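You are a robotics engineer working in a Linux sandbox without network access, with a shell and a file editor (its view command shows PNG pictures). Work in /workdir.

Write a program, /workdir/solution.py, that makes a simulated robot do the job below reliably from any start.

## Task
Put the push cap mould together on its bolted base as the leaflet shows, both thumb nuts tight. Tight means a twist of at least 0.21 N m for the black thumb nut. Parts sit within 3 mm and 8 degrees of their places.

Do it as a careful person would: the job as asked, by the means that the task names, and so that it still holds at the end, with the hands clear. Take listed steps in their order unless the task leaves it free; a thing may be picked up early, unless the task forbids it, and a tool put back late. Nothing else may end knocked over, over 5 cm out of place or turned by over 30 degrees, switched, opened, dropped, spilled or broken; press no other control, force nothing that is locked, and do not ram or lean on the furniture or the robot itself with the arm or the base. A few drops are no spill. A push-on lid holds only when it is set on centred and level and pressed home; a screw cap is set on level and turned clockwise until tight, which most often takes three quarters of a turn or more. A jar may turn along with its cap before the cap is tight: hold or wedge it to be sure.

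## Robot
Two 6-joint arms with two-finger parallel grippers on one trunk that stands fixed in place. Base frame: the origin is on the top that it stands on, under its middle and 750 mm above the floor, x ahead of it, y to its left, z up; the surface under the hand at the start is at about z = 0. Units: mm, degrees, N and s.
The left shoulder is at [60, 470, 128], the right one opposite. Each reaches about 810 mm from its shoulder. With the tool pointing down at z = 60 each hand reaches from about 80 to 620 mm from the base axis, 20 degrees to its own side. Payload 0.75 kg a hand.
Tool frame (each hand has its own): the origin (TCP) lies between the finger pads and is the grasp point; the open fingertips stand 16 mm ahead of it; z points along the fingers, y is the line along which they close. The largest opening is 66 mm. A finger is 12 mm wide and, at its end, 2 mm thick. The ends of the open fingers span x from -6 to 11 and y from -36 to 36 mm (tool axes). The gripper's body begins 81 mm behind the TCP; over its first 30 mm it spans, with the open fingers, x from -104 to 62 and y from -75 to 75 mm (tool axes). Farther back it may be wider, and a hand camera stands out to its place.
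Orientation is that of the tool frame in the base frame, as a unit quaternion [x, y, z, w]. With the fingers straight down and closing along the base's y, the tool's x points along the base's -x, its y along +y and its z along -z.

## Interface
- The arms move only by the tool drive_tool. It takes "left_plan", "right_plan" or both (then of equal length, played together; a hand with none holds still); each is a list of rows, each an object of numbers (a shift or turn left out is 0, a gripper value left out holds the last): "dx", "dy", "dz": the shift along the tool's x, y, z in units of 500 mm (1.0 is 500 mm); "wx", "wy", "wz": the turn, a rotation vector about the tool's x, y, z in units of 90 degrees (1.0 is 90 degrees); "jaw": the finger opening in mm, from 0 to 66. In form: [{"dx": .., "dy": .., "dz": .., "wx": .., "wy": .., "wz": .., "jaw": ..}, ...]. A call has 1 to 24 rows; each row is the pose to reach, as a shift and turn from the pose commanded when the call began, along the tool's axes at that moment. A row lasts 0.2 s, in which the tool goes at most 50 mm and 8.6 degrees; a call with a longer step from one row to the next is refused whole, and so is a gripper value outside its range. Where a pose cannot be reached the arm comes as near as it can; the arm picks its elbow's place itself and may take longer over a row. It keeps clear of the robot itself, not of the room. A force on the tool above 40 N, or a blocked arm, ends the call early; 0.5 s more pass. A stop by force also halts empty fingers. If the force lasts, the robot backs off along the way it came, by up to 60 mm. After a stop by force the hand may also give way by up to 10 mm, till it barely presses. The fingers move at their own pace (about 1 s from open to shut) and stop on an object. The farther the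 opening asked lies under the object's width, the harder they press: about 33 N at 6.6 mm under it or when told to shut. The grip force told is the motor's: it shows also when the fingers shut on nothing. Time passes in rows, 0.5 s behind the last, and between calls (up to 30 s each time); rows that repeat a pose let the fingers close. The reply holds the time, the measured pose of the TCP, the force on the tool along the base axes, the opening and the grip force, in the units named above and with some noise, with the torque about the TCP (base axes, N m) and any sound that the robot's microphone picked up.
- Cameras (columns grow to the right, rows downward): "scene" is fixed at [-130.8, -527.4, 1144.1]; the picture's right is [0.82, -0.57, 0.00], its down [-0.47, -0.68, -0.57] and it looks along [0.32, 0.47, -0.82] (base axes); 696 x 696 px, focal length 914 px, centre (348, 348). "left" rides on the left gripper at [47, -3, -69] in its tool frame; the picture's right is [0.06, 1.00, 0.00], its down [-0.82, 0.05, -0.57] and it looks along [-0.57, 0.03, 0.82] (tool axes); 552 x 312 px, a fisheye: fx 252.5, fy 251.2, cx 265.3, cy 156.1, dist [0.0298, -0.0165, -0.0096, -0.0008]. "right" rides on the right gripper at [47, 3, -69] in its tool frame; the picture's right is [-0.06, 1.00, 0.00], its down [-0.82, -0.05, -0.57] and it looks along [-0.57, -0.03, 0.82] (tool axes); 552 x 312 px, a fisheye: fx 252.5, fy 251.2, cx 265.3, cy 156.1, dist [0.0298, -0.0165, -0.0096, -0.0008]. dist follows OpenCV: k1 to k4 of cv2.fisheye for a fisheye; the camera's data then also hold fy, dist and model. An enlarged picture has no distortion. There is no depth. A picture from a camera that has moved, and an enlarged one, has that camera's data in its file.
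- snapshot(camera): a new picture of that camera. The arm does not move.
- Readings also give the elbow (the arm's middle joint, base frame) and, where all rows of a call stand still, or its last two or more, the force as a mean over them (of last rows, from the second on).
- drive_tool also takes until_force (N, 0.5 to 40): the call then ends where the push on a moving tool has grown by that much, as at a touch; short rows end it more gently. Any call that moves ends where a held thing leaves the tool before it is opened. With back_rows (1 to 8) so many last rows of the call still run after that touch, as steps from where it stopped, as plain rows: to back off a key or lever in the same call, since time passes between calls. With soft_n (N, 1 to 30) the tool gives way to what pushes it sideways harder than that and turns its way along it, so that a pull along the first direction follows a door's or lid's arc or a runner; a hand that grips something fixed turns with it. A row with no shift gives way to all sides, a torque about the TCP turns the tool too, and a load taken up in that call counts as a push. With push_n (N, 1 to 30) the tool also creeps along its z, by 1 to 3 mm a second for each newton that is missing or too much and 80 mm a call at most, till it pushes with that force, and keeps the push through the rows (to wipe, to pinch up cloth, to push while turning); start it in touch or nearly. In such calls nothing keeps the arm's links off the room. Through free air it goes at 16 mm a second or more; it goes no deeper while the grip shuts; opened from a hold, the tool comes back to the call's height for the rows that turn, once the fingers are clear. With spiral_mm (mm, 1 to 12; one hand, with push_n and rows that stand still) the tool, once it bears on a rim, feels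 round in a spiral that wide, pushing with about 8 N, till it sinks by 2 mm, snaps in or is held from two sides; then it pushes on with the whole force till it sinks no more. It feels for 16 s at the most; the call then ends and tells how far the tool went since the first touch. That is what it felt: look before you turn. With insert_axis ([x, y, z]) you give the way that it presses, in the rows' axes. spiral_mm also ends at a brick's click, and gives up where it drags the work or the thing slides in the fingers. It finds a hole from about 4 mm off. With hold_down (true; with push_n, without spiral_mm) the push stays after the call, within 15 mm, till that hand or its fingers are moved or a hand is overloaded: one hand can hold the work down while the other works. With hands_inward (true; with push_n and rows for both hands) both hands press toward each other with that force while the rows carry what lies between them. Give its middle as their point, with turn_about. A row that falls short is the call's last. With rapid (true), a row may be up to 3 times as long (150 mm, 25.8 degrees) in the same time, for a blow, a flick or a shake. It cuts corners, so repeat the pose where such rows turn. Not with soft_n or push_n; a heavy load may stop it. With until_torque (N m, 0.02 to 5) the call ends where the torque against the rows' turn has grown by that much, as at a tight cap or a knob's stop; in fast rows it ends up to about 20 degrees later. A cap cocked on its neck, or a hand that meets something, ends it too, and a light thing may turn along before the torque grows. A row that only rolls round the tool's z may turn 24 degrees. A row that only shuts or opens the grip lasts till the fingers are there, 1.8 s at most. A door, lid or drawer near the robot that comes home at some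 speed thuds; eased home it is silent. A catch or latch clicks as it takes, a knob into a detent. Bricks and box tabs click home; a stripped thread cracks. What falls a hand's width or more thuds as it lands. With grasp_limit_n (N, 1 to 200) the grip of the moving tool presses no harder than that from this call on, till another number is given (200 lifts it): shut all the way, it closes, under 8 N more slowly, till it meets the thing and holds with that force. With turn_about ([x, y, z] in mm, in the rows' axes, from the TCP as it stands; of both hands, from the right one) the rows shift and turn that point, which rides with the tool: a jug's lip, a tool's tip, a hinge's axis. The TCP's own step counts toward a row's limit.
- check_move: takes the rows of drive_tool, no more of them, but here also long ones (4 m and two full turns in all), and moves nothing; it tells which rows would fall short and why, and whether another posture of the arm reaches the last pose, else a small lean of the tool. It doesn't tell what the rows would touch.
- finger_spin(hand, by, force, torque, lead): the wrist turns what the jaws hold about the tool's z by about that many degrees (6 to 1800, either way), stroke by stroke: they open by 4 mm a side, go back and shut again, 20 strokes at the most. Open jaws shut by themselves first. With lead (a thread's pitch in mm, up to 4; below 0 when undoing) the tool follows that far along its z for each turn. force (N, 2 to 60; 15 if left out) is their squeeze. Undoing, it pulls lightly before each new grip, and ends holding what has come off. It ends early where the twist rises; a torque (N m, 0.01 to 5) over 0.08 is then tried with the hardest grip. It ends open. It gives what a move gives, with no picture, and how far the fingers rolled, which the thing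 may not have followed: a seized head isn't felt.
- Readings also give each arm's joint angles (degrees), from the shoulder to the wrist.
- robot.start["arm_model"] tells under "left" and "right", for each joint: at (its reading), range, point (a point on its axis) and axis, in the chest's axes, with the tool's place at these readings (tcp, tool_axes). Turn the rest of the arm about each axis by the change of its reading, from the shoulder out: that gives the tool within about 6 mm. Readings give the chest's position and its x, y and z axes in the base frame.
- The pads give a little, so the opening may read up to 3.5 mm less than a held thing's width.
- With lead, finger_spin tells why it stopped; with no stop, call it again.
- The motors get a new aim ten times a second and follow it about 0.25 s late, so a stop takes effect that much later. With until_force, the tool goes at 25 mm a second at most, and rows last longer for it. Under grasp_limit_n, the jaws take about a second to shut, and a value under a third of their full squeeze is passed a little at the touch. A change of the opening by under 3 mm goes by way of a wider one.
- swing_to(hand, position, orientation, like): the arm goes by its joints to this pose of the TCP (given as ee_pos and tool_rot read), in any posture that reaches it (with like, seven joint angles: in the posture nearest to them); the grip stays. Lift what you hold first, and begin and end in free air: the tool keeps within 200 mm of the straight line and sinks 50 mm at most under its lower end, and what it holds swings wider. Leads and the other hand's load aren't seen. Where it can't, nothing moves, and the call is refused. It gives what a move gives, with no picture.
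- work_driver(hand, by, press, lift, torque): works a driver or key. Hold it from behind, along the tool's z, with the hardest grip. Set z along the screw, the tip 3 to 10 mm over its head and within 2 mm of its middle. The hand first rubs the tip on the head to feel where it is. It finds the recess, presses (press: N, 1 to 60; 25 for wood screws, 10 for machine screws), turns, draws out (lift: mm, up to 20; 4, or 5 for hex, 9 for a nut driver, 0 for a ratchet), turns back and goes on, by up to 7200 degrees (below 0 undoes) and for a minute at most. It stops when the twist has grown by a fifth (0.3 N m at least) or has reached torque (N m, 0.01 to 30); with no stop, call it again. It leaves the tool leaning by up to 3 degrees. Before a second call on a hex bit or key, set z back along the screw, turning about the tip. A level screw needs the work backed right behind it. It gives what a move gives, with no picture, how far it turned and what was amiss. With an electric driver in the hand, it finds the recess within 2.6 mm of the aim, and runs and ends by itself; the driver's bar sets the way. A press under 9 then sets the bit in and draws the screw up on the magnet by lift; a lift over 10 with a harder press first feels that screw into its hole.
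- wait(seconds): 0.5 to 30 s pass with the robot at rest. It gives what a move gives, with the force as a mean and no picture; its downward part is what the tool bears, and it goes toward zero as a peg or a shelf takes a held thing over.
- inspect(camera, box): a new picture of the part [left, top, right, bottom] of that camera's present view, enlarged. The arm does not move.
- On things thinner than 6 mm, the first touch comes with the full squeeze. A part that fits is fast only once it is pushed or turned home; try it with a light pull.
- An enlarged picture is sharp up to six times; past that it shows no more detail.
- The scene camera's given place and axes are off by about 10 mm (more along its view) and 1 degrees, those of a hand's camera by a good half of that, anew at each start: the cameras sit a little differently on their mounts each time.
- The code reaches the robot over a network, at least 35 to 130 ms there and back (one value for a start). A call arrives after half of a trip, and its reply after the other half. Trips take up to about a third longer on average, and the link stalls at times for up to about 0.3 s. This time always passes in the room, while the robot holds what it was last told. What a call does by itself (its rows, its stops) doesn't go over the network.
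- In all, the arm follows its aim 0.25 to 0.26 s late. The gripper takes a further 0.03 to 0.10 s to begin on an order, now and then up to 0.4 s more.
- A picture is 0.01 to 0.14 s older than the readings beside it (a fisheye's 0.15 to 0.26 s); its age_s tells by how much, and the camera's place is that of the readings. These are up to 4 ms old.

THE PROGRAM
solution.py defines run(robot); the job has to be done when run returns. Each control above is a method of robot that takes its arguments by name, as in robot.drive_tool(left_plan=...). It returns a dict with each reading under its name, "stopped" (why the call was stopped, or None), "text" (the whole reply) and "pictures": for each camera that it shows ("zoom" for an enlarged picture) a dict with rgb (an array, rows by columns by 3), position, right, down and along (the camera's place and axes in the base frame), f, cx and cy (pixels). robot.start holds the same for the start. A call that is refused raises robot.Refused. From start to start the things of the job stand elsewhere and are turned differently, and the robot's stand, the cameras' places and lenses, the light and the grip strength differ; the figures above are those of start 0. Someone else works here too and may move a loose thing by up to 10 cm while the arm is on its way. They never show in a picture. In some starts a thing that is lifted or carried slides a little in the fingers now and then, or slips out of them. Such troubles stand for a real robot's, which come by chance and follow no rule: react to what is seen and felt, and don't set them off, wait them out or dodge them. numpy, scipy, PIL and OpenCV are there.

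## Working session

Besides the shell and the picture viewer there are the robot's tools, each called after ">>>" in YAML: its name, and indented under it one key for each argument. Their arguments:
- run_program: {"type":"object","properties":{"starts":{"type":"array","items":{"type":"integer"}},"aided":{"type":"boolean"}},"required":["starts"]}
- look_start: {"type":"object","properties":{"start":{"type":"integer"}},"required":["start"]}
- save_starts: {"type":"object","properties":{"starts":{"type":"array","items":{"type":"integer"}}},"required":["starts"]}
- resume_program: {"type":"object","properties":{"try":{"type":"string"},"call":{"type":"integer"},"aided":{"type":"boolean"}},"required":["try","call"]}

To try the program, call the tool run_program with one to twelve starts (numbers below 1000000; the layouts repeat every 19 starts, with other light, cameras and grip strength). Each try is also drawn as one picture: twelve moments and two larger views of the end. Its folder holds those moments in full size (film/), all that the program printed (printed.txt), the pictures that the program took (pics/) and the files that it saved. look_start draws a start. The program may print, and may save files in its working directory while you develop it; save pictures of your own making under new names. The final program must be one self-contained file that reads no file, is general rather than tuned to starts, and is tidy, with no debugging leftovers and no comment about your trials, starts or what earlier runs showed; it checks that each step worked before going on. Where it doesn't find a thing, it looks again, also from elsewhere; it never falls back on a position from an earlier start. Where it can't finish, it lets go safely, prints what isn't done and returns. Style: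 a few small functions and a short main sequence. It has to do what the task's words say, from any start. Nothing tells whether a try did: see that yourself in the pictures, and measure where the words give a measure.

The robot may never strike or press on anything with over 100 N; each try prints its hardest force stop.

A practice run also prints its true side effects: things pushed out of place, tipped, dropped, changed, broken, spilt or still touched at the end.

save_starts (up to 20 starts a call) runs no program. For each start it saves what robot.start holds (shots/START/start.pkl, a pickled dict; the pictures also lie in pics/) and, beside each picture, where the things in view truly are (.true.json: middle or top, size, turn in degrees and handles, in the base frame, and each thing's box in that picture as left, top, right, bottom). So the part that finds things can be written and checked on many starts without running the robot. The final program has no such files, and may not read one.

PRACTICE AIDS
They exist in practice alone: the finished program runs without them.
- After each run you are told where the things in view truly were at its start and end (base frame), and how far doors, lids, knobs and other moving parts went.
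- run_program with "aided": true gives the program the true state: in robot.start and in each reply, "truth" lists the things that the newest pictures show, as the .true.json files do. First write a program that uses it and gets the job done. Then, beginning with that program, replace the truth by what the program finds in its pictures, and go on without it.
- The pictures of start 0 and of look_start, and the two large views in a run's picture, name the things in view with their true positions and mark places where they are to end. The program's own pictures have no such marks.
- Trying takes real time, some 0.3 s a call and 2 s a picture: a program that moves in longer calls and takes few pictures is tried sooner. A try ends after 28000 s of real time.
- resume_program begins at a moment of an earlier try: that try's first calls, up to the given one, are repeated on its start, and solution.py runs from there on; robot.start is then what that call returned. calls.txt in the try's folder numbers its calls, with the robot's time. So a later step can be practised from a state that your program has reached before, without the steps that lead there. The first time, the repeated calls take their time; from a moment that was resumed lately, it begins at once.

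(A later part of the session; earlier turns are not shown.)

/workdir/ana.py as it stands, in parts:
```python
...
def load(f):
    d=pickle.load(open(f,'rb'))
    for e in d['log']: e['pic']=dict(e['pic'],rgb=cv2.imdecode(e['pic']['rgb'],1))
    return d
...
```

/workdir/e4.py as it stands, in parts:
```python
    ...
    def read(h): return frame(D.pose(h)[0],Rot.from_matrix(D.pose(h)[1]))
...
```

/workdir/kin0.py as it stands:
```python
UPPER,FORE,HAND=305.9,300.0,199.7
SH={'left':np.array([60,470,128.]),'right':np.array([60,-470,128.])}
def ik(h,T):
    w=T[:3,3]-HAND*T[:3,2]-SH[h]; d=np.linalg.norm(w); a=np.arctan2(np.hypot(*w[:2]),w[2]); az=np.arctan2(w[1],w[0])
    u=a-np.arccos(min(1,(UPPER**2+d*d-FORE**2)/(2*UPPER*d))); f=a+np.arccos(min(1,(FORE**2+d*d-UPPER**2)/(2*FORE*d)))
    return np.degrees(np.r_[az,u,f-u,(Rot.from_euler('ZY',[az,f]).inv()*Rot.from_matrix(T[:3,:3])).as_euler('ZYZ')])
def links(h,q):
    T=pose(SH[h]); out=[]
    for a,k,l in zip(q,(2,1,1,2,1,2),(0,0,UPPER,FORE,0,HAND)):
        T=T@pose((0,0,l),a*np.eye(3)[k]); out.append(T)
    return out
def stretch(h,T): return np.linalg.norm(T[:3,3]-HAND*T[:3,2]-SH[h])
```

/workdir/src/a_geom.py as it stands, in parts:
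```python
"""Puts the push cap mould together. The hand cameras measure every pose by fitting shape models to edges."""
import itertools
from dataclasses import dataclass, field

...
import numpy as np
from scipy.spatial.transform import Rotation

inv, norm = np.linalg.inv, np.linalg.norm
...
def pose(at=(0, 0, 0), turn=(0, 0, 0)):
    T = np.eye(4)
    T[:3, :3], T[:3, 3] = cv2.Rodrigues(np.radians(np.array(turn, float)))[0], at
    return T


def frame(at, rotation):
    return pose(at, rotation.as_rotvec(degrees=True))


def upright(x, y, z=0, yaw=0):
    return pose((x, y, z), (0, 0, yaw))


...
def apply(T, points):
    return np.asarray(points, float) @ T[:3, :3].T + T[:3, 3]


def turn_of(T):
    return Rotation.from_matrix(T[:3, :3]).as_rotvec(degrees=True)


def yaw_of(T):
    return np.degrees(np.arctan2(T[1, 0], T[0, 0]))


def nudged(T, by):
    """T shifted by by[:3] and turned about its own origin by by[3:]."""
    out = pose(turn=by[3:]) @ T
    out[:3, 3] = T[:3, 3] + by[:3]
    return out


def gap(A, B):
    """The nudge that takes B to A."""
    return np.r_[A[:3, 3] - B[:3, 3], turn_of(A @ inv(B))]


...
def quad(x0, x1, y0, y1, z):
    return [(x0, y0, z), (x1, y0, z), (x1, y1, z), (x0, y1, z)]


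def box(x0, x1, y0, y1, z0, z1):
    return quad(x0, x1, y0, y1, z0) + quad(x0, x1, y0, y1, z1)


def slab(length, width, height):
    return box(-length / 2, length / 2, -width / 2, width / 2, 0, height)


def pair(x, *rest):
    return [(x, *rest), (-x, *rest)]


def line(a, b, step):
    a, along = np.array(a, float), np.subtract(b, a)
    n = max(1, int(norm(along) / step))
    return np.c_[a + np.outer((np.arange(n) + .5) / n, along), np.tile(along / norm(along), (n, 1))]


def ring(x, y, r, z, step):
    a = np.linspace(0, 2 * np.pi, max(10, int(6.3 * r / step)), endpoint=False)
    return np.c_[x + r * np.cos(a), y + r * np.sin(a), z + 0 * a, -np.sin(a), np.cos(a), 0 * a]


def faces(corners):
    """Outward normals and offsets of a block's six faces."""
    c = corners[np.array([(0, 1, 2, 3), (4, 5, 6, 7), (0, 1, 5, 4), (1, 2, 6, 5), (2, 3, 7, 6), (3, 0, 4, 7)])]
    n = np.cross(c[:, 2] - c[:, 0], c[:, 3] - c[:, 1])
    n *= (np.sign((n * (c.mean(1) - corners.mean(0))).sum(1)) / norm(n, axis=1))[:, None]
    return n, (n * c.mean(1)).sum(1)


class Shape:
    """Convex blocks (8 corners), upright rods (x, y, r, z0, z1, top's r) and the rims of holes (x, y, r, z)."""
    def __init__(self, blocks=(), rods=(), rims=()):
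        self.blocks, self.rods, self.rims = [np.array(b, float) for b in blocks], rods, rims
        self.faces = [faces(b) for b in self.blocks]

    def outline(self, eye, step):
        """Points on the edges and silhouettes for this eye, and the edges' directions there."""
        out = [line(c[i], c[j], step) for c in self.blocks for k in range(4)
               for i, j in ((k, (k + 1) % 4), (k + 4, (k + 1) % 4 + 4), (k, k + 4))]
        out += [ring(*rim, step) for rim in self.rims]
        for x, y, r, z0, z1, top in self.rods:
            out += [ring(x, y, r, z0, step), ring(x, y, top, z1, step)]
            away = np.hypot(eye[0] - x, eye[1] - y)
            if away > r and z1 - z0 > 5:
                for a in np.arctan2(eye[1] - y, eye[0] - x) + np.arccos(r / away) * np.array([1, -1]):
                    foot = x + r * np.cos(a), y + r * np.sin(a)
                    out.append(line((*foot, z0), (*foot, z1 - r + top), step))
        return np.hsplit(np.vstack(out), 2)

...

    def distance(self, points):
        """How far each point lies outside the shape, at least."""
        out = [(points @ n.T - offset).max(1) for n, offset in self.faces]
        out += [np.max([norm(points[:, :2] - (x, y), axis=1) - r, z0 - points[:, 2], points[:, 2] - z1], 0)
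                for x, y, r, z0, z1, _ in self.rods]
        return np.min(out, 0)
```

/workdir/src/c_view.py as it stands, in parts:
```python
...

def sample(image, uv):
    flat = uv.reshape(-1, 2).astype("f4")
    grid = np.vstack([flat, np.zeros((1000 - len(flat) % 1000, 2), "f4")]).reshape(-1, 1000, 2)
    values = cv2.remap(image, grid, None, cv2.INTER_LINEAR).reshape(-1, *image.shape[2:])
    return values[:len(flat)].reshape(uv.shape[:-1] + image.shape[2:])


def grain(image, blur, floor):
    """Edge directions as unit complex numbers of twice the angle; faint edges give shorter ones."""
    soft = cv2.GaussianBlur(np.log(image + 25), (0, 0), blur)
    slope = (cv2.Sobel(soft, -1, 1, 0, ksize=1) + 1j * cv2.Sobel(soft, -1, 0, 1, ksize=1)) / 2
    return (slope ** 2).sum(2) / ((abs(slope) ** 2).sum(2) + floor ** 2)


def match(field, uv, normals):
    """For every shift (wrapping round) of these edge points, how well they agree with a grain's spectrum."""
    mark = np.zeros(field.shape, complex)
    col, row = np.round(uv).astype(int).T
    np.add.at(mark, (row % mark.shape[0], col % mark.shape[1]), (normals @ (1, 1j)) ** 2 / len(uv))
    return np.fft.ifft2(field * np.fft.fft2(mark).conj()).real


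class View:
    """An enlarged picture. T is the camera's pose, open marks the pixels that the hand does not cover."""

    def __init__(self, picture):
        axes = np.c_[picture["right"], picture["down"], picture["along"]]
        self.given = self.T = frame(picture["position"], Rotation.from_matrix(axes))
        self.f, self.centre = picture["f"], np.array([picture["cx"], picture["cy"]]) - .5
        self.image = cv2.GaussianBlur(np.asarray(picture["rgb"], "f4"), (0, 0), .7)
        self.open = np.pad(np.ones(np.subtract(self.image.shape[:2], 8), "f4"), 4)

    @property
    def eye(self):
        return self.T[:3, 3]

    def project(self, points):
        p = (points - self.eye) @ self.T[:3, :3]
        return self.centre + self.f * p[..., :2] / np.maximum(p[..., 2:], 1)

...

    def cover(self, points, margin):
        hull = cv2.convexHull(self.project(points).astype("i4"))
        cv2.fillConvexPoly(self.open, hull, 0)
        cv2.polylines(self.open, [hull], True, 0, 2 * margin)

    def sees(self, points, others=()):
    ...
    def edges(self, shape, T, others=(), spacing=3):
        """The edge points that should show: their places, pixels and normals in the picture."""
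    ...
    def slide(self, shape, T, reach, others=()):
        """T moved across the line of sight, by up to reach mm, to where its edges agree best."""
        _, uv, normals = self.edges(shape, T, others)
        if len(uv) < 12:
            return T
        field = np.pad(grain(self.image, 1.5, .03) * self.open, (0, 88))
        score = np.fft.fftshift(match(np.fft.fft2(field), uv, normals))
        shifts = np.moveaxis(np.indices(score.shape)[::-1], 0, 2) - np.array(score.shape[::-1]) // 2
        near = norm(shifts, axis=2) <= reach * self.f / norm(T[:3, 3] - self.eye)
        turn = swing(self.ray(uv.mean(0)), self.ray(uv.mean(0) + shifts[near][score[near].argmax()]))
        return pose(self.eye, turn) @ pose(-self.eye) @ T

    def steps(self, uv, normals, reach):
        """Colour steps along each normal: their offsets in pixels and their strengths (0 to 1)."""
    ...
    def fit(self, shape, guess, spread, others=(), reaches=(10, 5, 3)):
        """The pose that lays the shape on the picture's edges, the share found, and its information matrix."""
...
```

View /workdir/v/a.jpg

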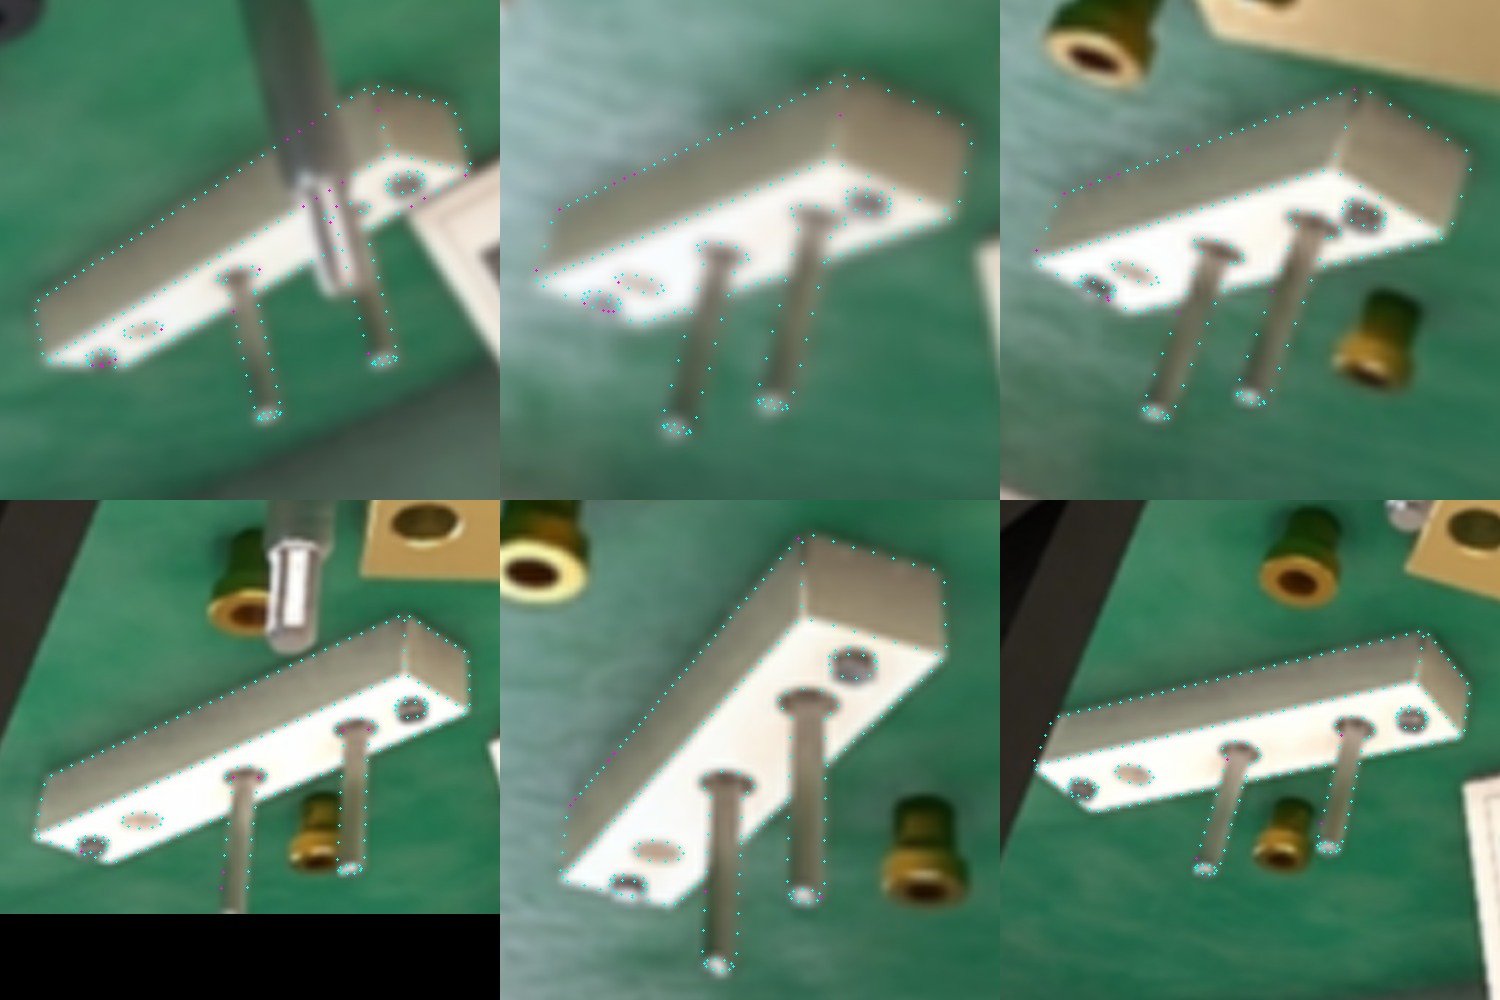

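```bash
cd /workdir
cat > t3.py <<'E'
from tools import *
exec(open('kin0.py').read())
for f in ('sur2',):
  for h,tag,G,R,F in load(f'data/{f}.pkl')['log'][-1]['moves'][:24]:
    if h=='left': print('%-6s'%tag,ik(h,G),ik(h,G)-ik(h,R),(R-G)[:3,3],F)
s=pickle.load(open('shots/3/start.pkl','rb')); print(s.keys()); print(s['arm_model']['left'])
for k in range(19):
    s=pickle.load(open(f'shots/{k}/start.pkl','rb')); print(k,s['left_ee_pos'],s['right_ee_pos'],s['left_tool_rot'])
E
python3 t3.py
```

```text
       [-8.43 -4.39 85.43  0.   98.95 -8.43] [ 0.43 -1.08  0.28  0.07 -0.35  0.78] [ 2.  -2.6 -3.7] [7.5, -2.2, 4.2]
       [ -4.76 -10.61  92.75   0.    97.86  -4.76] [ 0.48 -0.73 -0.08  0.1  -0.21  0.72] [ 0.6 -2.4 -3.5] [6.5, -1.8, 5.5]
       [-10.11  19.78  60.03   0.88  95.27  -9.99] [-0.43 -0.33 -0.8   0.26 -0.17 -0.27] [-1.5  2.5 -6.8] [-10.0, 3.4, -5.6]
       [-39.67  31.98  42.72   3.37  95.87 -19.05] [ 0.02 -0.46 -0.98  0.27  0.02 -0.1 ] [-1.4 -0.3 -9.4] [-10.6, 9.1, -7.8]
       [-54.78  23.61  54.58   0.   101.81 -14.78] [-0.17 -1.42 -0.46 -0.3   0.28  0.  ] [  3.7  -1.3 -12.7] [8.0, -10.5, 5.5]
       [-77.28   3.75  79.27  -0.    96.98  -7.28] [-0.07 -1.3   0.11  0.11 -0.11  0.72] [ 0.7 -3.  -6.7] [1.2, -5.8, 2.1]
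       [-53.13  19.13  68.44   0.    92.43   6.87] [ 0.12 -0.01 -0.87 -0.18 -0.44  0.37] [-2.8  3.4 -4.6] [-5.6, 7.6, -5.0]
down   [-53.13  19.08  70.42   0.    90.5    6.87] [ 0.09 -0.47 -0.03 -0.1  -0.42  0.34] [-0.7  0.5 -3.4] [1.6, -2.0, 3.6]
down   [-53.13  19.1   72.31   0.    88.59   6.87] [ 0.1  -0.5   0.19 -0.19 -0.39  0.26] [ 0.   0.  -2.5] [0.3, -0.2, 3.7]
down   [-53.13  19.18  74.11   0.    86.71   6.87] [ 0.09 -0.46  0.21 -0.19 -0.46  0.26] [-0.1  0.2 -2.1] [0.3, -0.8, 2.4]
still  [-53.13  19.18  74.11   0.    86.71   6.87] [ 0.09 -0.47  0.14 -0.19 -0.38  0.26] [-0.1  0.2 -2.5] [0.1, -1.3, 2.9]
up     [-53.13  19.08  71.37   0.    89.54   6.87] [ 0.13 -0.57 -1.03 -0.19  0.02  0.39] [-1.9  2.1 -9.3] [-4.7, 5.2, -3.9]
up     [-53.13  19.13  68.44   0.    92.43   6.87] [ 0.1  -0.59 -0.78 -0.13 -0.07  0.2 ] [-1.3  1.3 -8.1] [-5.8, 7.5, -4.6]
       [-27.41   0.96  93.66   0.    85.38  32.59] [ 0.37 -1.28  0.14 -0.28 -0.22  0.65] [ 0.9 -1.6 -6.1] [7.1, -4.2, 2.8]
down   [-27.41   1.14  95.39   0.    83.47  32.59] [ 0.3  -0.97 -0.01 -0.17 -0.27  0.32] [-0.3 -1.  -5.2] [5.4, -3.7, 2.1]
down   [-27.41   1.39  97.07   0.    81.54  32.59] [ 0.33 -0.69  0.02 -0.27 -0.25  0.36] [-0.4 -0.7 -3.5] [4.0, -2.8, 3.7]
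down   [-27.41   1.7   98.69   0.    79.62  32.59] [ 0.24 -0.39 -0.09 -0.26 -0.09  0.29] [-0.5 -0.2 -2.5] [0.7, -1.9, 3.1]
still  [-27.41   1.7   98.69   0.    79.62  32.59] [ 0.22 -0.36 -0.17 -0.26 -0.03  0.26] [-0.6  0.  -2.8] [0.9, -1.4, 3.4]
up     [-27.41   1.26  96.24  -0.    82.51  32.59] [ 0.23 -0.86 -1.02 -0.19  0.06  0.26] [-3.1  1.  -9.8] [-1.8, 0.4, -4.1]
up     [-27.41   0.96  93.66   0.    85.38  32.59] [ 0.26 -1.11 -1.11 -0.19  0.28  0.28] [ -2.1   0.3 -11.6] [0.3, 0.5, -5.3]
       [-63.25  -3.74 105.97  -0.    77.77   0.  ] [ 0.19  0.09 -0.63 -0.11  0.07  0.12] [-1.7  2.2 -2.8] [-0.1, -0.3, 2.9]
       [-63.25   1.69 116.58   0.    61.73   0.  ] [ 0.05  0.01 -0.44 -0.08  0.12  0.25] [-1.  2. -2.] [1.5, -0.6, 3.9]
       [-63.25  -3.74 105.97  -0.    77.77   0.  ] [ 0.38 -1.18 -0.66 -0.15  0.12  0.32] [-2.   1.1 -8.9] [-0.6, -0.9, -4.1]
dict_keys(['stopped', 'text', 'time_s', 'left_ee_pos', 'left_tool_rot', 'left_contact_force', 'left_torque', 'left_opening', 'left_grip_force', 'left_joint angles', 'left_elbow', 'right_ee_pos', 'right_tool_rot', 'right_contact_force', 'right_torque', 'right_opening', 'right_grip_force', 'right_joint angles', 'right_elbow', 'chest position', 'chest axes', 'pictures', 'arm_model'])
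{'at': [59.64, 10.2, 0.0, 61.74, 0.08, 109.31, 59.42], 'range': [[-175.0, 175.0], [-104.0, 70.0], [0.0, 0.0], [2.0, 178.0], [-175.0, 175.0], [-105.0, 126.0], [-175.0, 175.0]], 'point': [[60.0, 470.0, -48.0], [60.0, 470.0, 0.0], [60.0, 470.0, 0.0], [116.5, 373.6, 284.7], [212.6, 209.5, 346.8], [260.6, 127.5, 377.8], [259.4, 129.4, 273.0]], 'axis': [[0.0, 0.0, -1.0], [0.8629, 0.5054, 0.0], [0.0, 0.0, 0.0], [0.8629, 0.5054, 0.0], [-0.4805, 0.8204, -0.3101], [0.8631, 0.505, -0.0013], [0.0121, -0.0181, 0.9998]], 'slides': [False, False, False, False, False, False, False], 'tcp': [258.3, 131.1, 178.1], 'tool_axes': [[-0.9999, 0.0033, 0.0114], [0.0036, 0.9998, 0.0181], [-0.0113, 0.0181, -0.9998]]}
0 [293.2, 199.1, 312.4] [334.2, -111.9, 262.2] [0.001, 1.0, 0.008, -0.005]
1 [285.7, 37.4, 261.6] [294.6, -195.2, 297.8] [0.004, 1.0, 0.01, -0.005]
2 [279.4, 74.2, 287.5] [318.4, -151.8, 263.2] [0.003, 1.0, 0.01, -0.005]
3 [258.2, 131.3, 306.0] [335.4, -107.2, 262.2] [0.002, 1.0, 0.009, -0.006]
4 [395.6, 471.7, 257.1] [391.3, -309.9, 264.0] [0.0, 1.0, -0.001, -0.01]
5 [323.7, 141.0, 263.0] [317.8, -153.8, 263.1] [0.003, 1.0, 0.009, -0.007]
6 [279.2, 74.8, 295.3] [373.0, -288.9, 263.7] [0.003, 1.0, 0.009, -0.005]
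7 [329.0, 129.9, 262.3] [316.2, -156.8, 263.1] [0.003, 1.0, 0.009, -0.007]
8 [287.4, 30.0, 262.1] [305.9, -175.6, 263.7] [0.003, 1.0, 0.01, -0.005]
9 [396.5, 468.6, 291.9] [320.2, -407.5, 297.8] [0.0, 1.0, 0.001, -0.01]
10 [332.2, 119.8, 262.7] [324.5, -138.1, 262.9] [0.002, 1.0, 0.008, -0.007]
11 [312.8, 164.9, 263.2] [333.8, -112.7, 262.6] [0.002, 1.0, 0.008, -0.007]
12 [284.3, 49.4, 262.1] [293.3, -198.0, 288.1] [0.003, 1.0, 0.01, -0.005]
13 [326.3, 262.1, 264.3] [281.9, -55.4, 262.0] [0.001, 1.0, 0.007, -0.007]
14 [339.5, 97.5, 261.9] [339.7, -243.0, 264.1] [0.003, 1.0, 0.01, -0.007]
15 [271.5, 100.2, 303.4] [292.3, -199.1, 263.6] [0.002, 1.0, 0.009, -0.005]
16 [284.3, 47.3, 261.7] [302.4, -182.6, 263.6] [0.004, 1.0, 0.011, -0.006]
17 [334.7, 112.9, 262.1] [313.3, -161.9, 263.6] [0.002, 1.0, 0.009, -0.007]
18 [300.2, 468.9, 324.1] [298.4, -293.7, 331.9] [0.0, 1.0, 0.001, -0.009]
```

```bash
cd /workdir && python3 - <<'E'
s=open('src/a_geom.py').read()
s=s.replace('''def slab(length, width, height):
    return box(-length / 2, length / 2, -width / 2, width / 2, 0, height)
''','''def slab(length, width, height, bevel=.45):
    x, y = length / 2, width / 2
    return quad(-x, x, -y, y, 0) + quad(bevel - x, x - bevel, bevel - y, y - bevel, height)
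''')
s=s.replace('''        self.blocks, self.rods, self.rims = [np.array(b, float) for b in blocks], rods, rims
        self.faces = [faces(b) for b in self.blocks]
''','''        self.blocks, self.rods, self.rims = [np.array(b, float) for b in blocks], list(rods), list(rims)
        self.faces = [faces(b) for b in self.blocks]

    def joined(self, other, x, y, z):
        return Shape(self.blocks + [b + (x, y, z) for b in other.blocks],
                     self.rods + [np.add(r, (x, y, 0, z, z, 0)) for r in other.rods],
                     self.rims + [np.add(r, (x, y, 0, z)) for r in other.rims])
''')
s=s[:s.index('''
    def distance(self, points):''')]+'\n\n'
open('src/a_geom.py','w').write(s)
s=open('src/c_view.py').read()
s=s.replace('''    def __init__(self, picture):
        axes = np.c_[picture["right"], picture["down"], picture["along"]]
        self.given = self.T = frame(picture["position"], Rotation.from_matrix(axes))
        self.f, self.centre =''','''    def __init__(self, picture, T):
        self.T = T
        self.f, self.centre =''')
s=s.replace('''def sample(image, uv):''','''def camera_pose(picture):
    return frame(picture["position"], Rotation.from_matrix(np.c_[picture["right"], picture["down"], picture["along"]]))


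def sample(image, uv):''')
open('src/c_view.py','w').write(s)
E
cat > src/b_parts.py <<'E'
# ---------------------------------------------------------------- the mould and the hand

@dataclass(eq=False)
class Kind:
    name: str
    shape: Shape
    height: float           # of its top face
    width: float = 0        # between the fingers
    grip: float = 0         # height of the fingertips above its foot
    seats: tuple = ()       # along the base
    level: float = 0        # of its foot above the table, once seated
    entries: tuple = ()     # heights above the seat at which it meets something that guides it

    @property
    def round(self):
        return not self.shape.blocks


def plate(length, height, rims):
    return Shape([slab(length, 56, height)], rims=[(x, 0, r, height) for x, r in rims]), height, 56


def turned(bore, *stages):
    height = stages[-1][2]
    return Shape(rods=[(0, 0, *stage) for stage in stages], rims=[(0, 0, bore, height)] * (bore > 0)), height


BASE = Kind("base", Shape([slab(209, 82.4, 16, 0)],
                          pair(64, 0, 5.9, 16, 103.8, 4.45) + pair(64, 0, 4, 103.8, 122, 3)
                          + pair(43, 0, 2.9, 16, 41.6, 1.6)
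                          + pair(94.2, 30, 4.6, 16, 20.4, 4.6) + pair(94.2, -30, 4.6, 16, 20.4, 4.6)), 16)
RACK = Kind("rack", Shape([slab(170, 36, 24, 0)], pair(74.5, 0, 5.2, 24, 26.5, 5.2),
                          [(x, 0, 7.1, 24) for x in (-50, 0, 50)]), 24)
PIN = Kind("ejector pin", *turned(0, (6.5, 0, 5, 6.5), (4, 5, 69, 3.4)), 8, 47, (-27, 27), 22, (6,))
NUT = Kind("black thumb nut", *turned(4.4, (9, 0, 4, 9), (14, 4, 15, 13.3)), 28, 2, (-64, 64), 105, (17,))
STEPS = (
    Kind("black ejector plate", *plate(100, 12, pair(43, 4.1) + pair(27, 7.7)), 1.5, (0,), 16, (26,)),
    PIN,
    Kind("blue retainer plate", *plate(100, 10, pair(43, 4.1) + pair(27, 5.2)), 1.5, (0,), 28, (63, 14)),
    Kind("red buffer", *turned(4.7, (10, 0, 22, 10)), 20, 6, (-27, 27), 38, (53,)),
    Kind("grey spacer", *turned(6.6, (12.5, 0, 45, 12.45)), 25, 26, (-64, 64), 16, (106, 88)),
    Kind("silver core plate", *plate(160, 16, pair(64, 7.1) + pair(27, 16.2)), 2, (0,), 61, (61, 43, 30)),
    Kind("copper core", *turned(4.55, (15, 0, 8, 15), (11, 8, 22, 9.05)), 22, 10, (-27, 27), 69, (22, 8)),
    Kind("gold cavity plate", *plate(160, 20, pair(64, 9.9) + [(0, 6.6)]), 2.5, (0,), 77, (45, 14)),
    Kind("brass guide bush", *turned(6.35, (9, 0, 18, 9), (12, 18, 26, 12)), 24, 17.5, (-64, 64), 79, (43, 25, 18)),
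    Kind("steel sprue bush", *turned(5.7, (6, 0, 19, 6), (11, 19, 31, 9.5)), 22, 19, (0,), 78, (19,)),
    NUT,
)


def fingers(opening):
    y = opening / 2
    finger = np.array(quad(-1.6, 8.4, y - .2, y + 1.3, 16) + quad(-36.5, 26.7, y + 9.7, y + 45.2, -79))
    return Shape([finger, finger * (1, -1, 1)])


@functools.cache
def hand_points(opening):
    """Points all over the fingers and the undersides of the rail and the two cameras."""
    bodies = [box(-38, 30, -75, 75, -81, -111), box(33, 62, -15, 15, -57, -111),
              [(-106, -26, -90), (-50, -26, -108), (-50, 26, -108), (-106, 26, -90)] + quad(-112, -50, -26, 26, -140)]
    lines = [line(a, b, 6) for c in fingers(opening).blocks + Shape(bodies).blocks
             for i, j, k, m in ((0, 1, 3, 2), (0, 1, 4, 5), (1, 2, 5, 6), (2, 3, 6, 7), (3, 0, 7, 4))
             for a, b in zip(np.linspace(c[i], c[j], 8), np.linspace(c[k], c[m], 8))]
    return np.vstack([points[:, :3] for points in lines] + fingers(opening).blocks)


def pointing(lean=0):
    """The tool pointing down, leant about the line along which its fingers close."""
    return pose(turn=(0, 180 + lean, 0))


def grasp(kind, lean, shift):
    """The tool's pose as seen from a part that it holds."""
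    tilt = np.radians(abs(lean))
    return pose((shift, 0, kind.grip + 5 * (np.cos(tilt) + np.sin(tilt)))) @ pointing(lean) @ pose((-3, 0, -11))


E
sed -i 's/^import itertools/import functools\nimport itertools/' src/a_geom.py
cat > src/d_arm.py <<'E'
# ---------------------------------------------------------------- an arm

UPPER_ARM, FOREARM, HAND, REACH = 305.9, 300., 199.7, 588.


class Setback(Exception):
    """A step did not work."""


class Friction:
    """Learns, by a Kalman filter for each joint, how far the command must lead it: sag plus or minus a dead band."""

    def __init__(self):
        self.sag, self.band = np.array([0, -.7, -.5, 0, 0, 0]), np.array([.15, .42, .5, .1, .17, .25])
        self.doubt = np.array([np.diag([.1, (band / 3) ** 2]) for band in self.band])
        self.side = np.zeros(6)

    def lead(self, step):
        self.side = np.clip(self.side + 5 * step / self.band, -1, 1)
        return self.sag + self.side * self.band

    def learn(self, lag, last_step, distance):
        self.doubt += np.diag([.02 ** 2 + (.002 * distance) ** 2, .01 ** 2])
        for j in np.flatnonzero(abs(self.side) == 1):
            h, P = np.array([1, self.side[j]]), self.doubt[j]
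            gain = P @ h / (h @ P @ h + .06 ** 2 + (.2 * last_step[j]) ** 2)
            self.sag[j], self.band[j] = (self.sag[j], self.band[j]) + gain * (lag[j] - self.lead(0)[j])
            P -= np.outer(gain, h @ P)
        self.band = self.band.clip(.03, 1.2)
        self.side = np.clip((lag - self.sag) / self.band, -1, 1)


class Arm:
    """Works in true poses: the joints truly stand at their readings plus offsets, which the camera measures."""

    def __init__(self, robot, side):
        self.robot, self.side, self.lens = robot, side, robot.start["pictures"][side]
        self.sign = 1 if side == "left" else -1
        self.shoulder = np.array([60., 470 * self.sign, 128])
        self.offsets, self.friction, self.held = np.zeros(6), Friction(), None
        self.note(robot.start)
        self.aim = self.place(self.read + self.friction.sag)
        self.mount = inv(self.tool) @ camera_pose(self.lens)

    def note(self, reply):
        reading = frame(reply[self.side + "_ee_pos"], Rotation.from_quat(reply[self.side + "_tool_rot"]))
        self.read, self.opening = self.joints(reading), reply[self.side + "_opening"]
        return reply

    @property
    def tool(self):
        return self.place(self.read + self.offsets)

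    def wrist(self, T):
        return T[:3, 3] - HAND * T[:3, 2] - self.shoulder

    def joints(self, T):
        wrist = self.wrist(T)
        bend = np.arccos(np.clip((wrist @ wrist - UPPER_ARM ** 2 - FOREARM ** 2) / (2 * UPPER_ARM * FOREARM), -1, 1))
        lean = np.arctan2(norm(wrist[:2]), wrist[2]) - np.angle(UPPER_ARM + FOREARM * np.exp(1j * bend))
        arm = np.degrees([np.arctan2(wrist[1], wrist[0]), lean, bend])
        R = pose(turn=(0, -arm[1] - arm[2], 0)) @ pose(turn=(0, 0, -arm[0])) @ T
        return np.r_[arm, np.degrees(np.arctan2([R[1, 2], norm(R[:2, 2]), R[2, 1]], [R[0, 2], R[2, 2], -R[2, 0]]))]

    def place(self, joints):
        T = pose(self.shoulder)
        for angle, axis, length in zip(joints, (2, 1, 1, 2, 1, 2), (0, 0, UPPER_ARM, FOREARM, 0, HAND)):
            T = T @ pose((0, 0, length), angle * np.eye(3)[axis])
        return T

    def drawn_in(self, T, radius=np.inf):
        """T, moved level toward the shoulder till the wrist is within reach and within that radius."""
        x, y, z = self.wrist(T)
        share = min(1, min(radius, np.sqrt(REACH ** 2 - z ** 2)) / np.hypot(x, y))
        return upright(x * (share - 1), y * (share - 1)) @ T

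    def strain(self, T):
        """How awkward a pose is; infinite where the arm cannot take it."""
        stretch, (_, _, bend, twist, pitch, roll) = norm(self.wrist(T)), abs(self.joints(T))
        if stretch > REACH or bend > 150 or twist > 70 or not 20 < pitch < 120 or roll > 165:
            return np.inf
        return max(0, stretch - 565) / 40 + (twist / 60) ** 2 + (roll / 200) ** 2

    def follow(self, route, pace=45, jaw=None, free=True):
        """Runs through these joint angles at pace mm a row, easing in and out. Free: it touches nothing."""
        route = np.vstack([self.read + self.offsets, route])
        route = np.vstack([route[:1]] + [np.linspace(a, b, int(abs(b - a).max() / 3) + 2)[1:]
                                         for a, b in zip(route, route[1:])])
        legs = np.array([gap(b, a) for a, b in itertools.pairwise(map(self.place, route))])
        marks = np.cumsum(np.r_[0, np.maximum(norm(legs[:, :3], axis=1) / pace, norm(legs[:, 3:], axis=1) / 7.5)])
        count = int(marks[-1] + (2.99 if pace > 20 else 1.99))
        speeds = np.minimum(np.arange(count) + .5, np.arange(count)[::-1] + .5).clip(0, 2 if pace > 20 else 1)
        stops = np.cumsum(np.r_[0, speeds]) / speeds.sum() * marks[-1]
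        rows = np.array([np.interp(stops, marks, angles) for angles in route.T]).T - self.offsets
        self.send([self.place(b + self.friction.lead(b - a)) for a, b in zip(rows, rows[1:])], jaw)
        if free:
            self.friction.learn(self.joints(self.aim) - self.read, rows[-1] - rows[-2], norm(legs[:, :3], axis=1).sum())

    def send(self, aims, jaw=None, **options):
        chain = [self.aim]
        for aim in aims:
            step = gap(aim, chain[-1])
            count = int(max(norm(step[:3]) / 49, norm(step[3:]) / 8.4)) + 1
            chain += [nudged(chain[-1], step * (k + 1) / count) for k in range(count)]
        for batch in np.array_split(chain[1:], (len(chain) + 18) // 20):
            rows = [np.r_[T[:3, 3] / 500, turn_of(T) / 90].tolist() for T in inv(self.aim) @ batch]
            plan = [dict(zip(("dx", "dy", "dz", "wx", "wy", "wz", "jaw"), row + [jaw] * (jaw is not None)))
                    for row in rows]
            reply = self.note(self.robot.drive_tool(**{self.side + "_plan": plan}, **options))
            self.aim = batch[-1]
            if reply["stopped"]:
                self.aim = self.place(self.read + self.friction.sag)
                raise Setback(f"the {self.side} arm was stopped: {reply['stopped']}")

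    def straight(self, start, goal):
        step = gap(goal, start)
        shares = np.linspace(0, 1, int(norm(step) / 8) + 2)[1:]
        return [self.joints(self.drawn_in(nudged(start, share * step))) for share in shares]

    def move(self, goal, pace=30, **options):
        self.follow(self.straight(self.tool, goal), pace, **options)

    def settle(self, goal, within=.5):
        """Goes to the goal and corrects till it is there."""
        for _ in range(6):
            self.move(goal, 8)
            if norm(gap(goal, self.tool) * (1, 1, .5, .7, .7, .5)) < within:
                break

    def jaws(self, opening):
        self.send([self.aim], float(opening))
        self.friction.doubt[:, 0, 0] += .1

    def look(self, points, margin=.05):
        """An enlarged picture of these points."""
        camera, lens = self.tool @ self.mount, self.lens
        seen = apply(inv(camera), points)
        flat = (seen[:, :2] / seen[:, 2:].clip(1)).clip(-1.1, 1.1)
        half = np.ptp(flat, axis=0).max() / 2 + margin
        corners = (flat.min(0) + flat.max(0)) / 2 + half * np.array([(-1, -1), (1, -1), (-1, 1), (1, 1)])
        K = np.array([[lens["f"], 0, lens["cx"]], [0, lens["fy"], lens["cy"]], [0, 0, 1]])
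        u, v = cv2.fisheye.distortPoints(corners[None], K, np.array(lens["dist"]))[0].T
        size = np.array(np.shape(lens["rgb"])[1::-1])
        low = np.clip([u[::2].max(), v[:2].max()], 0, size - 40)
        high = np.clip([u[1::2].min(), v[2:].min()], low + 40, size)
        reply = self.robot.inspect(camera=self.side, box=[int(edge) for edge in (*low, *high)])
        view = View(reply["pictures"]["zoom"], camera)
        view.arm, view.read = self, self.read
        return view


E
python3 --version; cat src/*.py > solution.py; python3 -c "import solution as s; print(s.hand_points(40).shape)"
```

```text
Python 3.13.15
(2054, 3)
```

```bash
cd /workdir && python3 - <<'E'
s=open('src/c_view.py').read()
s=s.replace('''def match(field, uv, normals):
    """For every shift (wrapping round) of these edge points, how well they agree with a grain's spectrum."""
    mark = np.zeros(field.shape, complex)''','''def match(spectrum, uv, normals):
    """For every shift (wrapping round) of these edge points, how well they agree with a grain's spectrum."""
    mark = np.zeros(spectrum.shape, "c8")''')
s=s.replace("np.fft.ifft2(field * np.fft.fft2(mark).conj()).real","fft.ifft2(spectrum * fft.fft2(mark).conj()).real")
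s=s.replace('''        field = np.pad(grain(self.image, 1.5, .03) * self.open, (0, 88))
        score = np.fft.fftshift(match(np.fft.fft2(field), uv, normals))
''','''        score = fft.fftshift(match(fft.fft2(np.pad(self.grain * self.open, (0, 88))), uv, normals))
''')
s=s.replace('''        self.open = np.pad(np.ones(np.subtract(self.image.shape[:2], 8), "f4"), 4)
''','''        self.grain = grain(self.image, 1.2, .03)
        self.open = np.pad(np.ones(np.subtract(self.image.shape[:2], 8), "f4"), 4)

    def moved(self, T):
        twin = copy.copy(self)
        twin.T, twin.open = T, self.open.copy()
        return twin
''')
s=s.replace('''    def cover(self, points, margin):
        hull = cv2.convexHull(self.project(points).astype("i4"))
        cv2.fillConvexPoly(self.open, hull, 0)
        cv2.polylines(self.open, [hull], True, 0, 2 * margin)
''','''    def landing(self, uv, z):
        ray = self.ray(uv)
        return self.eye + ray * (z - self.eye[2]) / ray[2]

    def without(self, shape, T, margin=4):
        """This view with a shape masked out."""
        twin = self.moved(self.T)
        for corners in shape.hulls():
            hull = cv2.convexHull(self.project(apply(T, corners)).astype("i4"))
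            cv2.fillConvexPoly(twin.open, hull, 0)
            cv2.polylines(twin.open, [hull], True, 0, 2 * margin)
        return twin
''')
s=s.rstrip()+'''

    def proof(self, shape, T, others=()):
        """How well (0 to 1) the picture's edges bear out a shape, in place and in direction."""
        _, uv, normals = self.edges(shape, T, others)
        if len(uv) < 6:
            return 0.
        offsets, strength = self.steps(uv, normals, 3)
        support = (strength * np.exp(-.5 * (offsets / max(.8, .3 * self.f / norm(T[:3, 3] - self.eye))) ** 2)).sum(1)
        col, row = np.round(uv).astype(int).T
        return np.mean(support.clip(0, 1) * np.cos(np.angle(self.grain[row, col] / (normals @ (1, 1j)) ** 2)))

    def search(self, kinds, cell=1.6, size=384):
        """Rough poses of whatever looks like the top face of one of these kinds standing on the table."""
        above = self.moved(pose(self.eye, (180, 0, 0)))
        above.f, middle = self.eye[2] / cell, self.landing(np.divide(self.open.shape, 2), 0)
        above.centre = above.centre + size / 2 - above.project(middle)
        rows, cols = (np.indices((size, size)) - size / 2) * cell
        source = self.project(middle + np.dstack([cols, -rows, 0 * rows]))
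        shown = cv2.erode(sample(self.open, source), np.ones((5, 5)))
        spectrum = fft.fft2(grain(sample(self.image, source), .7, .04) * shown)
        for kind in kinds:
            points, along = kind.shape.outline((0, 0, 1e4), cell)
            face = abs(points[:, 2] - kind.height) < .01
            yaws, scores = range(0, 1 if kind.round else 180, 3), []
            for T in (upright(*middle[:2], 0, yaw) for yaw in yaws):
                uv = above.project(apply(T, points[face])) - above.project(apply(T, (0, 0, kind.height)))
                scores.append(match(spectrum, uv, (along[face] @ T[:2, :3].T)[:, ::-1]))
            best = np.max(scores, 0)
            peaks = np.argwhere((best == cv2.dilate(best, np.ones((13, 13)))) & (best > .3))
            for row, col in sorted(peaks, key=lambda peak: -best[tuple(peak)])[:14 if kind.round else 2]:
                x, y, _ = above.landing(np.array([col, row]), kind.height)
                yield kind, upright(x, y, 0, yaws[np.argmax([score[row, col] for score in scores])])


'''
open('src/c_view.py','w').write(s)
s=open('src/a_geom.py').read()
s=s.replace("import functools","import copy\nimport functools").replace("from dataclasses import dataclass, field","from dataclasses import dataclass").replace("from scipy.spatial","from scipy import fft\nfrom scipy.optimize import least_squares\nfrom scipy.spatial")
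s=s.replace('''    def outline(self, eye, step):''','''    def hulls(self):
        """The corners of each solid."""
        return self.blocks + [np.vstack([ring(x, y, r, z, 5)[:, :3] for z in ends]) for x, y, r, *ends, _ in self.rods]

    def outline(self, eye, step):''')
open('src/a_geom.py','w').write(s)
E
cat > tools.py <<'E'
from ana import *
import glob,time,json
for f in sorted(glob.glob('/workdir/src/*.py')): exec(compile(open(f).read(),f,'exec'))
def draw(v,items,k=1,im=None):
    if im is None: im=cv2.resize(v.image,None,fx=k,fy=k,interpolation=cv2.INTER_CUBIC).clip(0,255).astype('u1')
    for S,T,*o in items:
        P,uv,n=v.edges(S,T,*o)
        if not len(uv): continue
        off,st=v.steps(uv,n,3); w=(st*np.exp(-.5*off**2)).sum(1)
        for u,x in zip(uv,w): cv2.circle(im,tuple(int(a) for a in (u+.5)*k),0 if k<1.5 else 1,(0,255,255) if x>.3 else (255,0,255),-1)
    return im
def readpose(r,h): return frame(r[h+'_ee_pos'],Rot.from_quat(r[h+'_tool_rot']))
def things(T): return T['things'] if isinstance(T,dict) else (T or [])
E
cat > t11.py <<'E'
from tools import *
for f,b in(('sur2',(305,50)),('sur9',(155,0)),('sur11',(305,100)),('sur16',(255,0))):
    d=load(f'data/{f}.pkl')
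    for e in d['log']:
        if e['tag']!='survey': continue
        v=View(e['pic'],camera_pose(e['pic'])).without(fingers(66),readpose(e['read'],e['cam']),4); t=time.time(); out=[]
        for kind,T in v.search([BASE]):
            T,q,H=v.fit(kind.shape,T,[10,10,10,3,3,3],reaches=(20,10,5,3)); out.append((round(v.proof(kind.shape,T),2),len(v.edges(kind.shape,T)[0]),T[:2,3]-b,round(yaw_of(T))))
        print(f,e['cam'],'%.1f'%(time.time()-t),*[' '.join(map(str,o)) for o in out],sep=' | ')
E
python3 t11.py
```

```text
sur2 | left | 0.2
sur2 | left | 0.1 | 0.22 228 [203.35 625.72] 87
sur2 | left | 0.2 | 0.25 374 [420.27 -74.95] 141 | 0.67 259 [17.64 14.1 ] 88
sur2 | left | 0.2 | 0.77 443 [18.04 -1.08] 88 | 0.22 427 [205.99 -77.68] 91
sur2 | left | 0.2 | 0.69 313 [ 14.53 -17.  ] 88 | 0.14 483 [-284.67   77.94] 88
sur2 | right | 0.2 | 0.34 397 [ -31.04 -679.26] 3
sur2 | right | 0.1
sur2 | right | 0.2 | 0.22 471 [184.16 -72.5 ] 97 | 0.16 523 [ 202.86 -241.45] 93
sur2 | right | 0.2 | 0.15 446 [183.65 -13.36] 99 | 0.24 459 [194.23 -54.42] 98
sur2 | right | 0.2 | 0.66 408 [-5.27  0.83] 93 | 0.67 408 [-5.18  0.96] 93
sur9 | left | 0.2 | 0.12 519 [174.78 594.65] 88
sur9 | left | 0.2 | 0.26 216 [313.63 645.76] 1
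sur9 | left | 0.2 | 0.27 488 [278.72  25.2 ] 90 | 0.25 399 [522.17   0.8 ] 164
sur9 | left | 0.2 | 0.79 307 [ -6.81 -13.05] 91 | 0.26 520 [268.58  24.96] 90
sur9 | left | 0.2 | 0.69 436 [-11.35  -6.36] 92 | 0.23 400 [ -9.09 -41.2 ] 92
sur9 | right | 0.2 | 0.28 304 [ 179.9  -235.75] 93
sur9 | right | 0.1 | 0.22 470 [ 299.14 -263.8 ] 1
sur9 | right | 0.2 | 0.28 561 [276.42 -67.17] 90 | 0.42 348 [ 195.32 -196.37] 90
sur9 | right | 0.2 | 0.75 416 [  0.34 -25.1 ] 92 | 0.25 490 [ 205.83 -194.35] 93
sur9 | right | 0.2 | 0.66 501 [ 10.83 -20.4 ] 92 | 0.65 501 [ 11.01 -20.05] 92
sur11 | left | 0.1
sur11 | left | 0.2 | 0.28 308 [356.67 162.68] 174 | 0.11 147 [199.37  13.05] 92
sur11 | left | 0.2 | 0.15 510 [201.32  33.11] 87 | 0.08 485 [105.12  23.86] 90
sur11 | left | 0.2 | 0.74 509 [ 14.91 -17.75] 88 | 0.36 453 [ 14.82 -14.72] 87
sur11 | left | 0.2 | 0.64 360 [  5.36 -32.32] 88 | 0.14 456 [-289.25   15.68] 86
sur11 | right | 0.2 | 0.15 545 [ -38.08 -567.44] 2 | 0.2 323 [ -89.63 -714.09] 94
sur11 | right | 0.1
sur11 | right | 0.2 | 0.14 503 [ 300.26 -238.39] -1 | 0.18 373 [161.93 -43.49] 92
sur11 | right | 0.2 | 0.13 453 [158.98 -43.79] 91 | 0.22 423 [242.44 -90.77] 90
sur11 | right | 0.2 | 0.58 404 [-29.63   5.02] 92 | 0.13 448 [-27.56 -47.34] 95
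sur16 | left | 0.1
sur16 | left | 0.1
sur16 | left | 0.2 | 0.17 494 [296.33 128.17] 88 | 0.15 407 [355.89  72.08] 156
sur16 | left | 0.2 | 0.76 334 [17.66 13.6 ] 90 | 0.22 383 [17.22 54.19] 90
sur16 | left | 0.2 | 0.7 436 [24.48  3.2 ] 89 | 0.12 489 [-53.89   3.94] 89
sur16 | right | 0.2 | 0.34 265 [ -41.66 -638.25] 178
sur16 | right | 0.1
sur16 | right | 0.2 | 0.28 438 [305.07 -79.68] 87 | 0.29 415 [317.4  -67.23] 87
sur16 | right | 0.2 | 0.69 314 [-5.69 17.89] 88 | 0.18 397 [281.38 -35.25] 88
sur16 | right | 0.2 | 0.64 475 [-12.2    8.09] 88 | 0.64 475 [-12.16   8.15] 88
```

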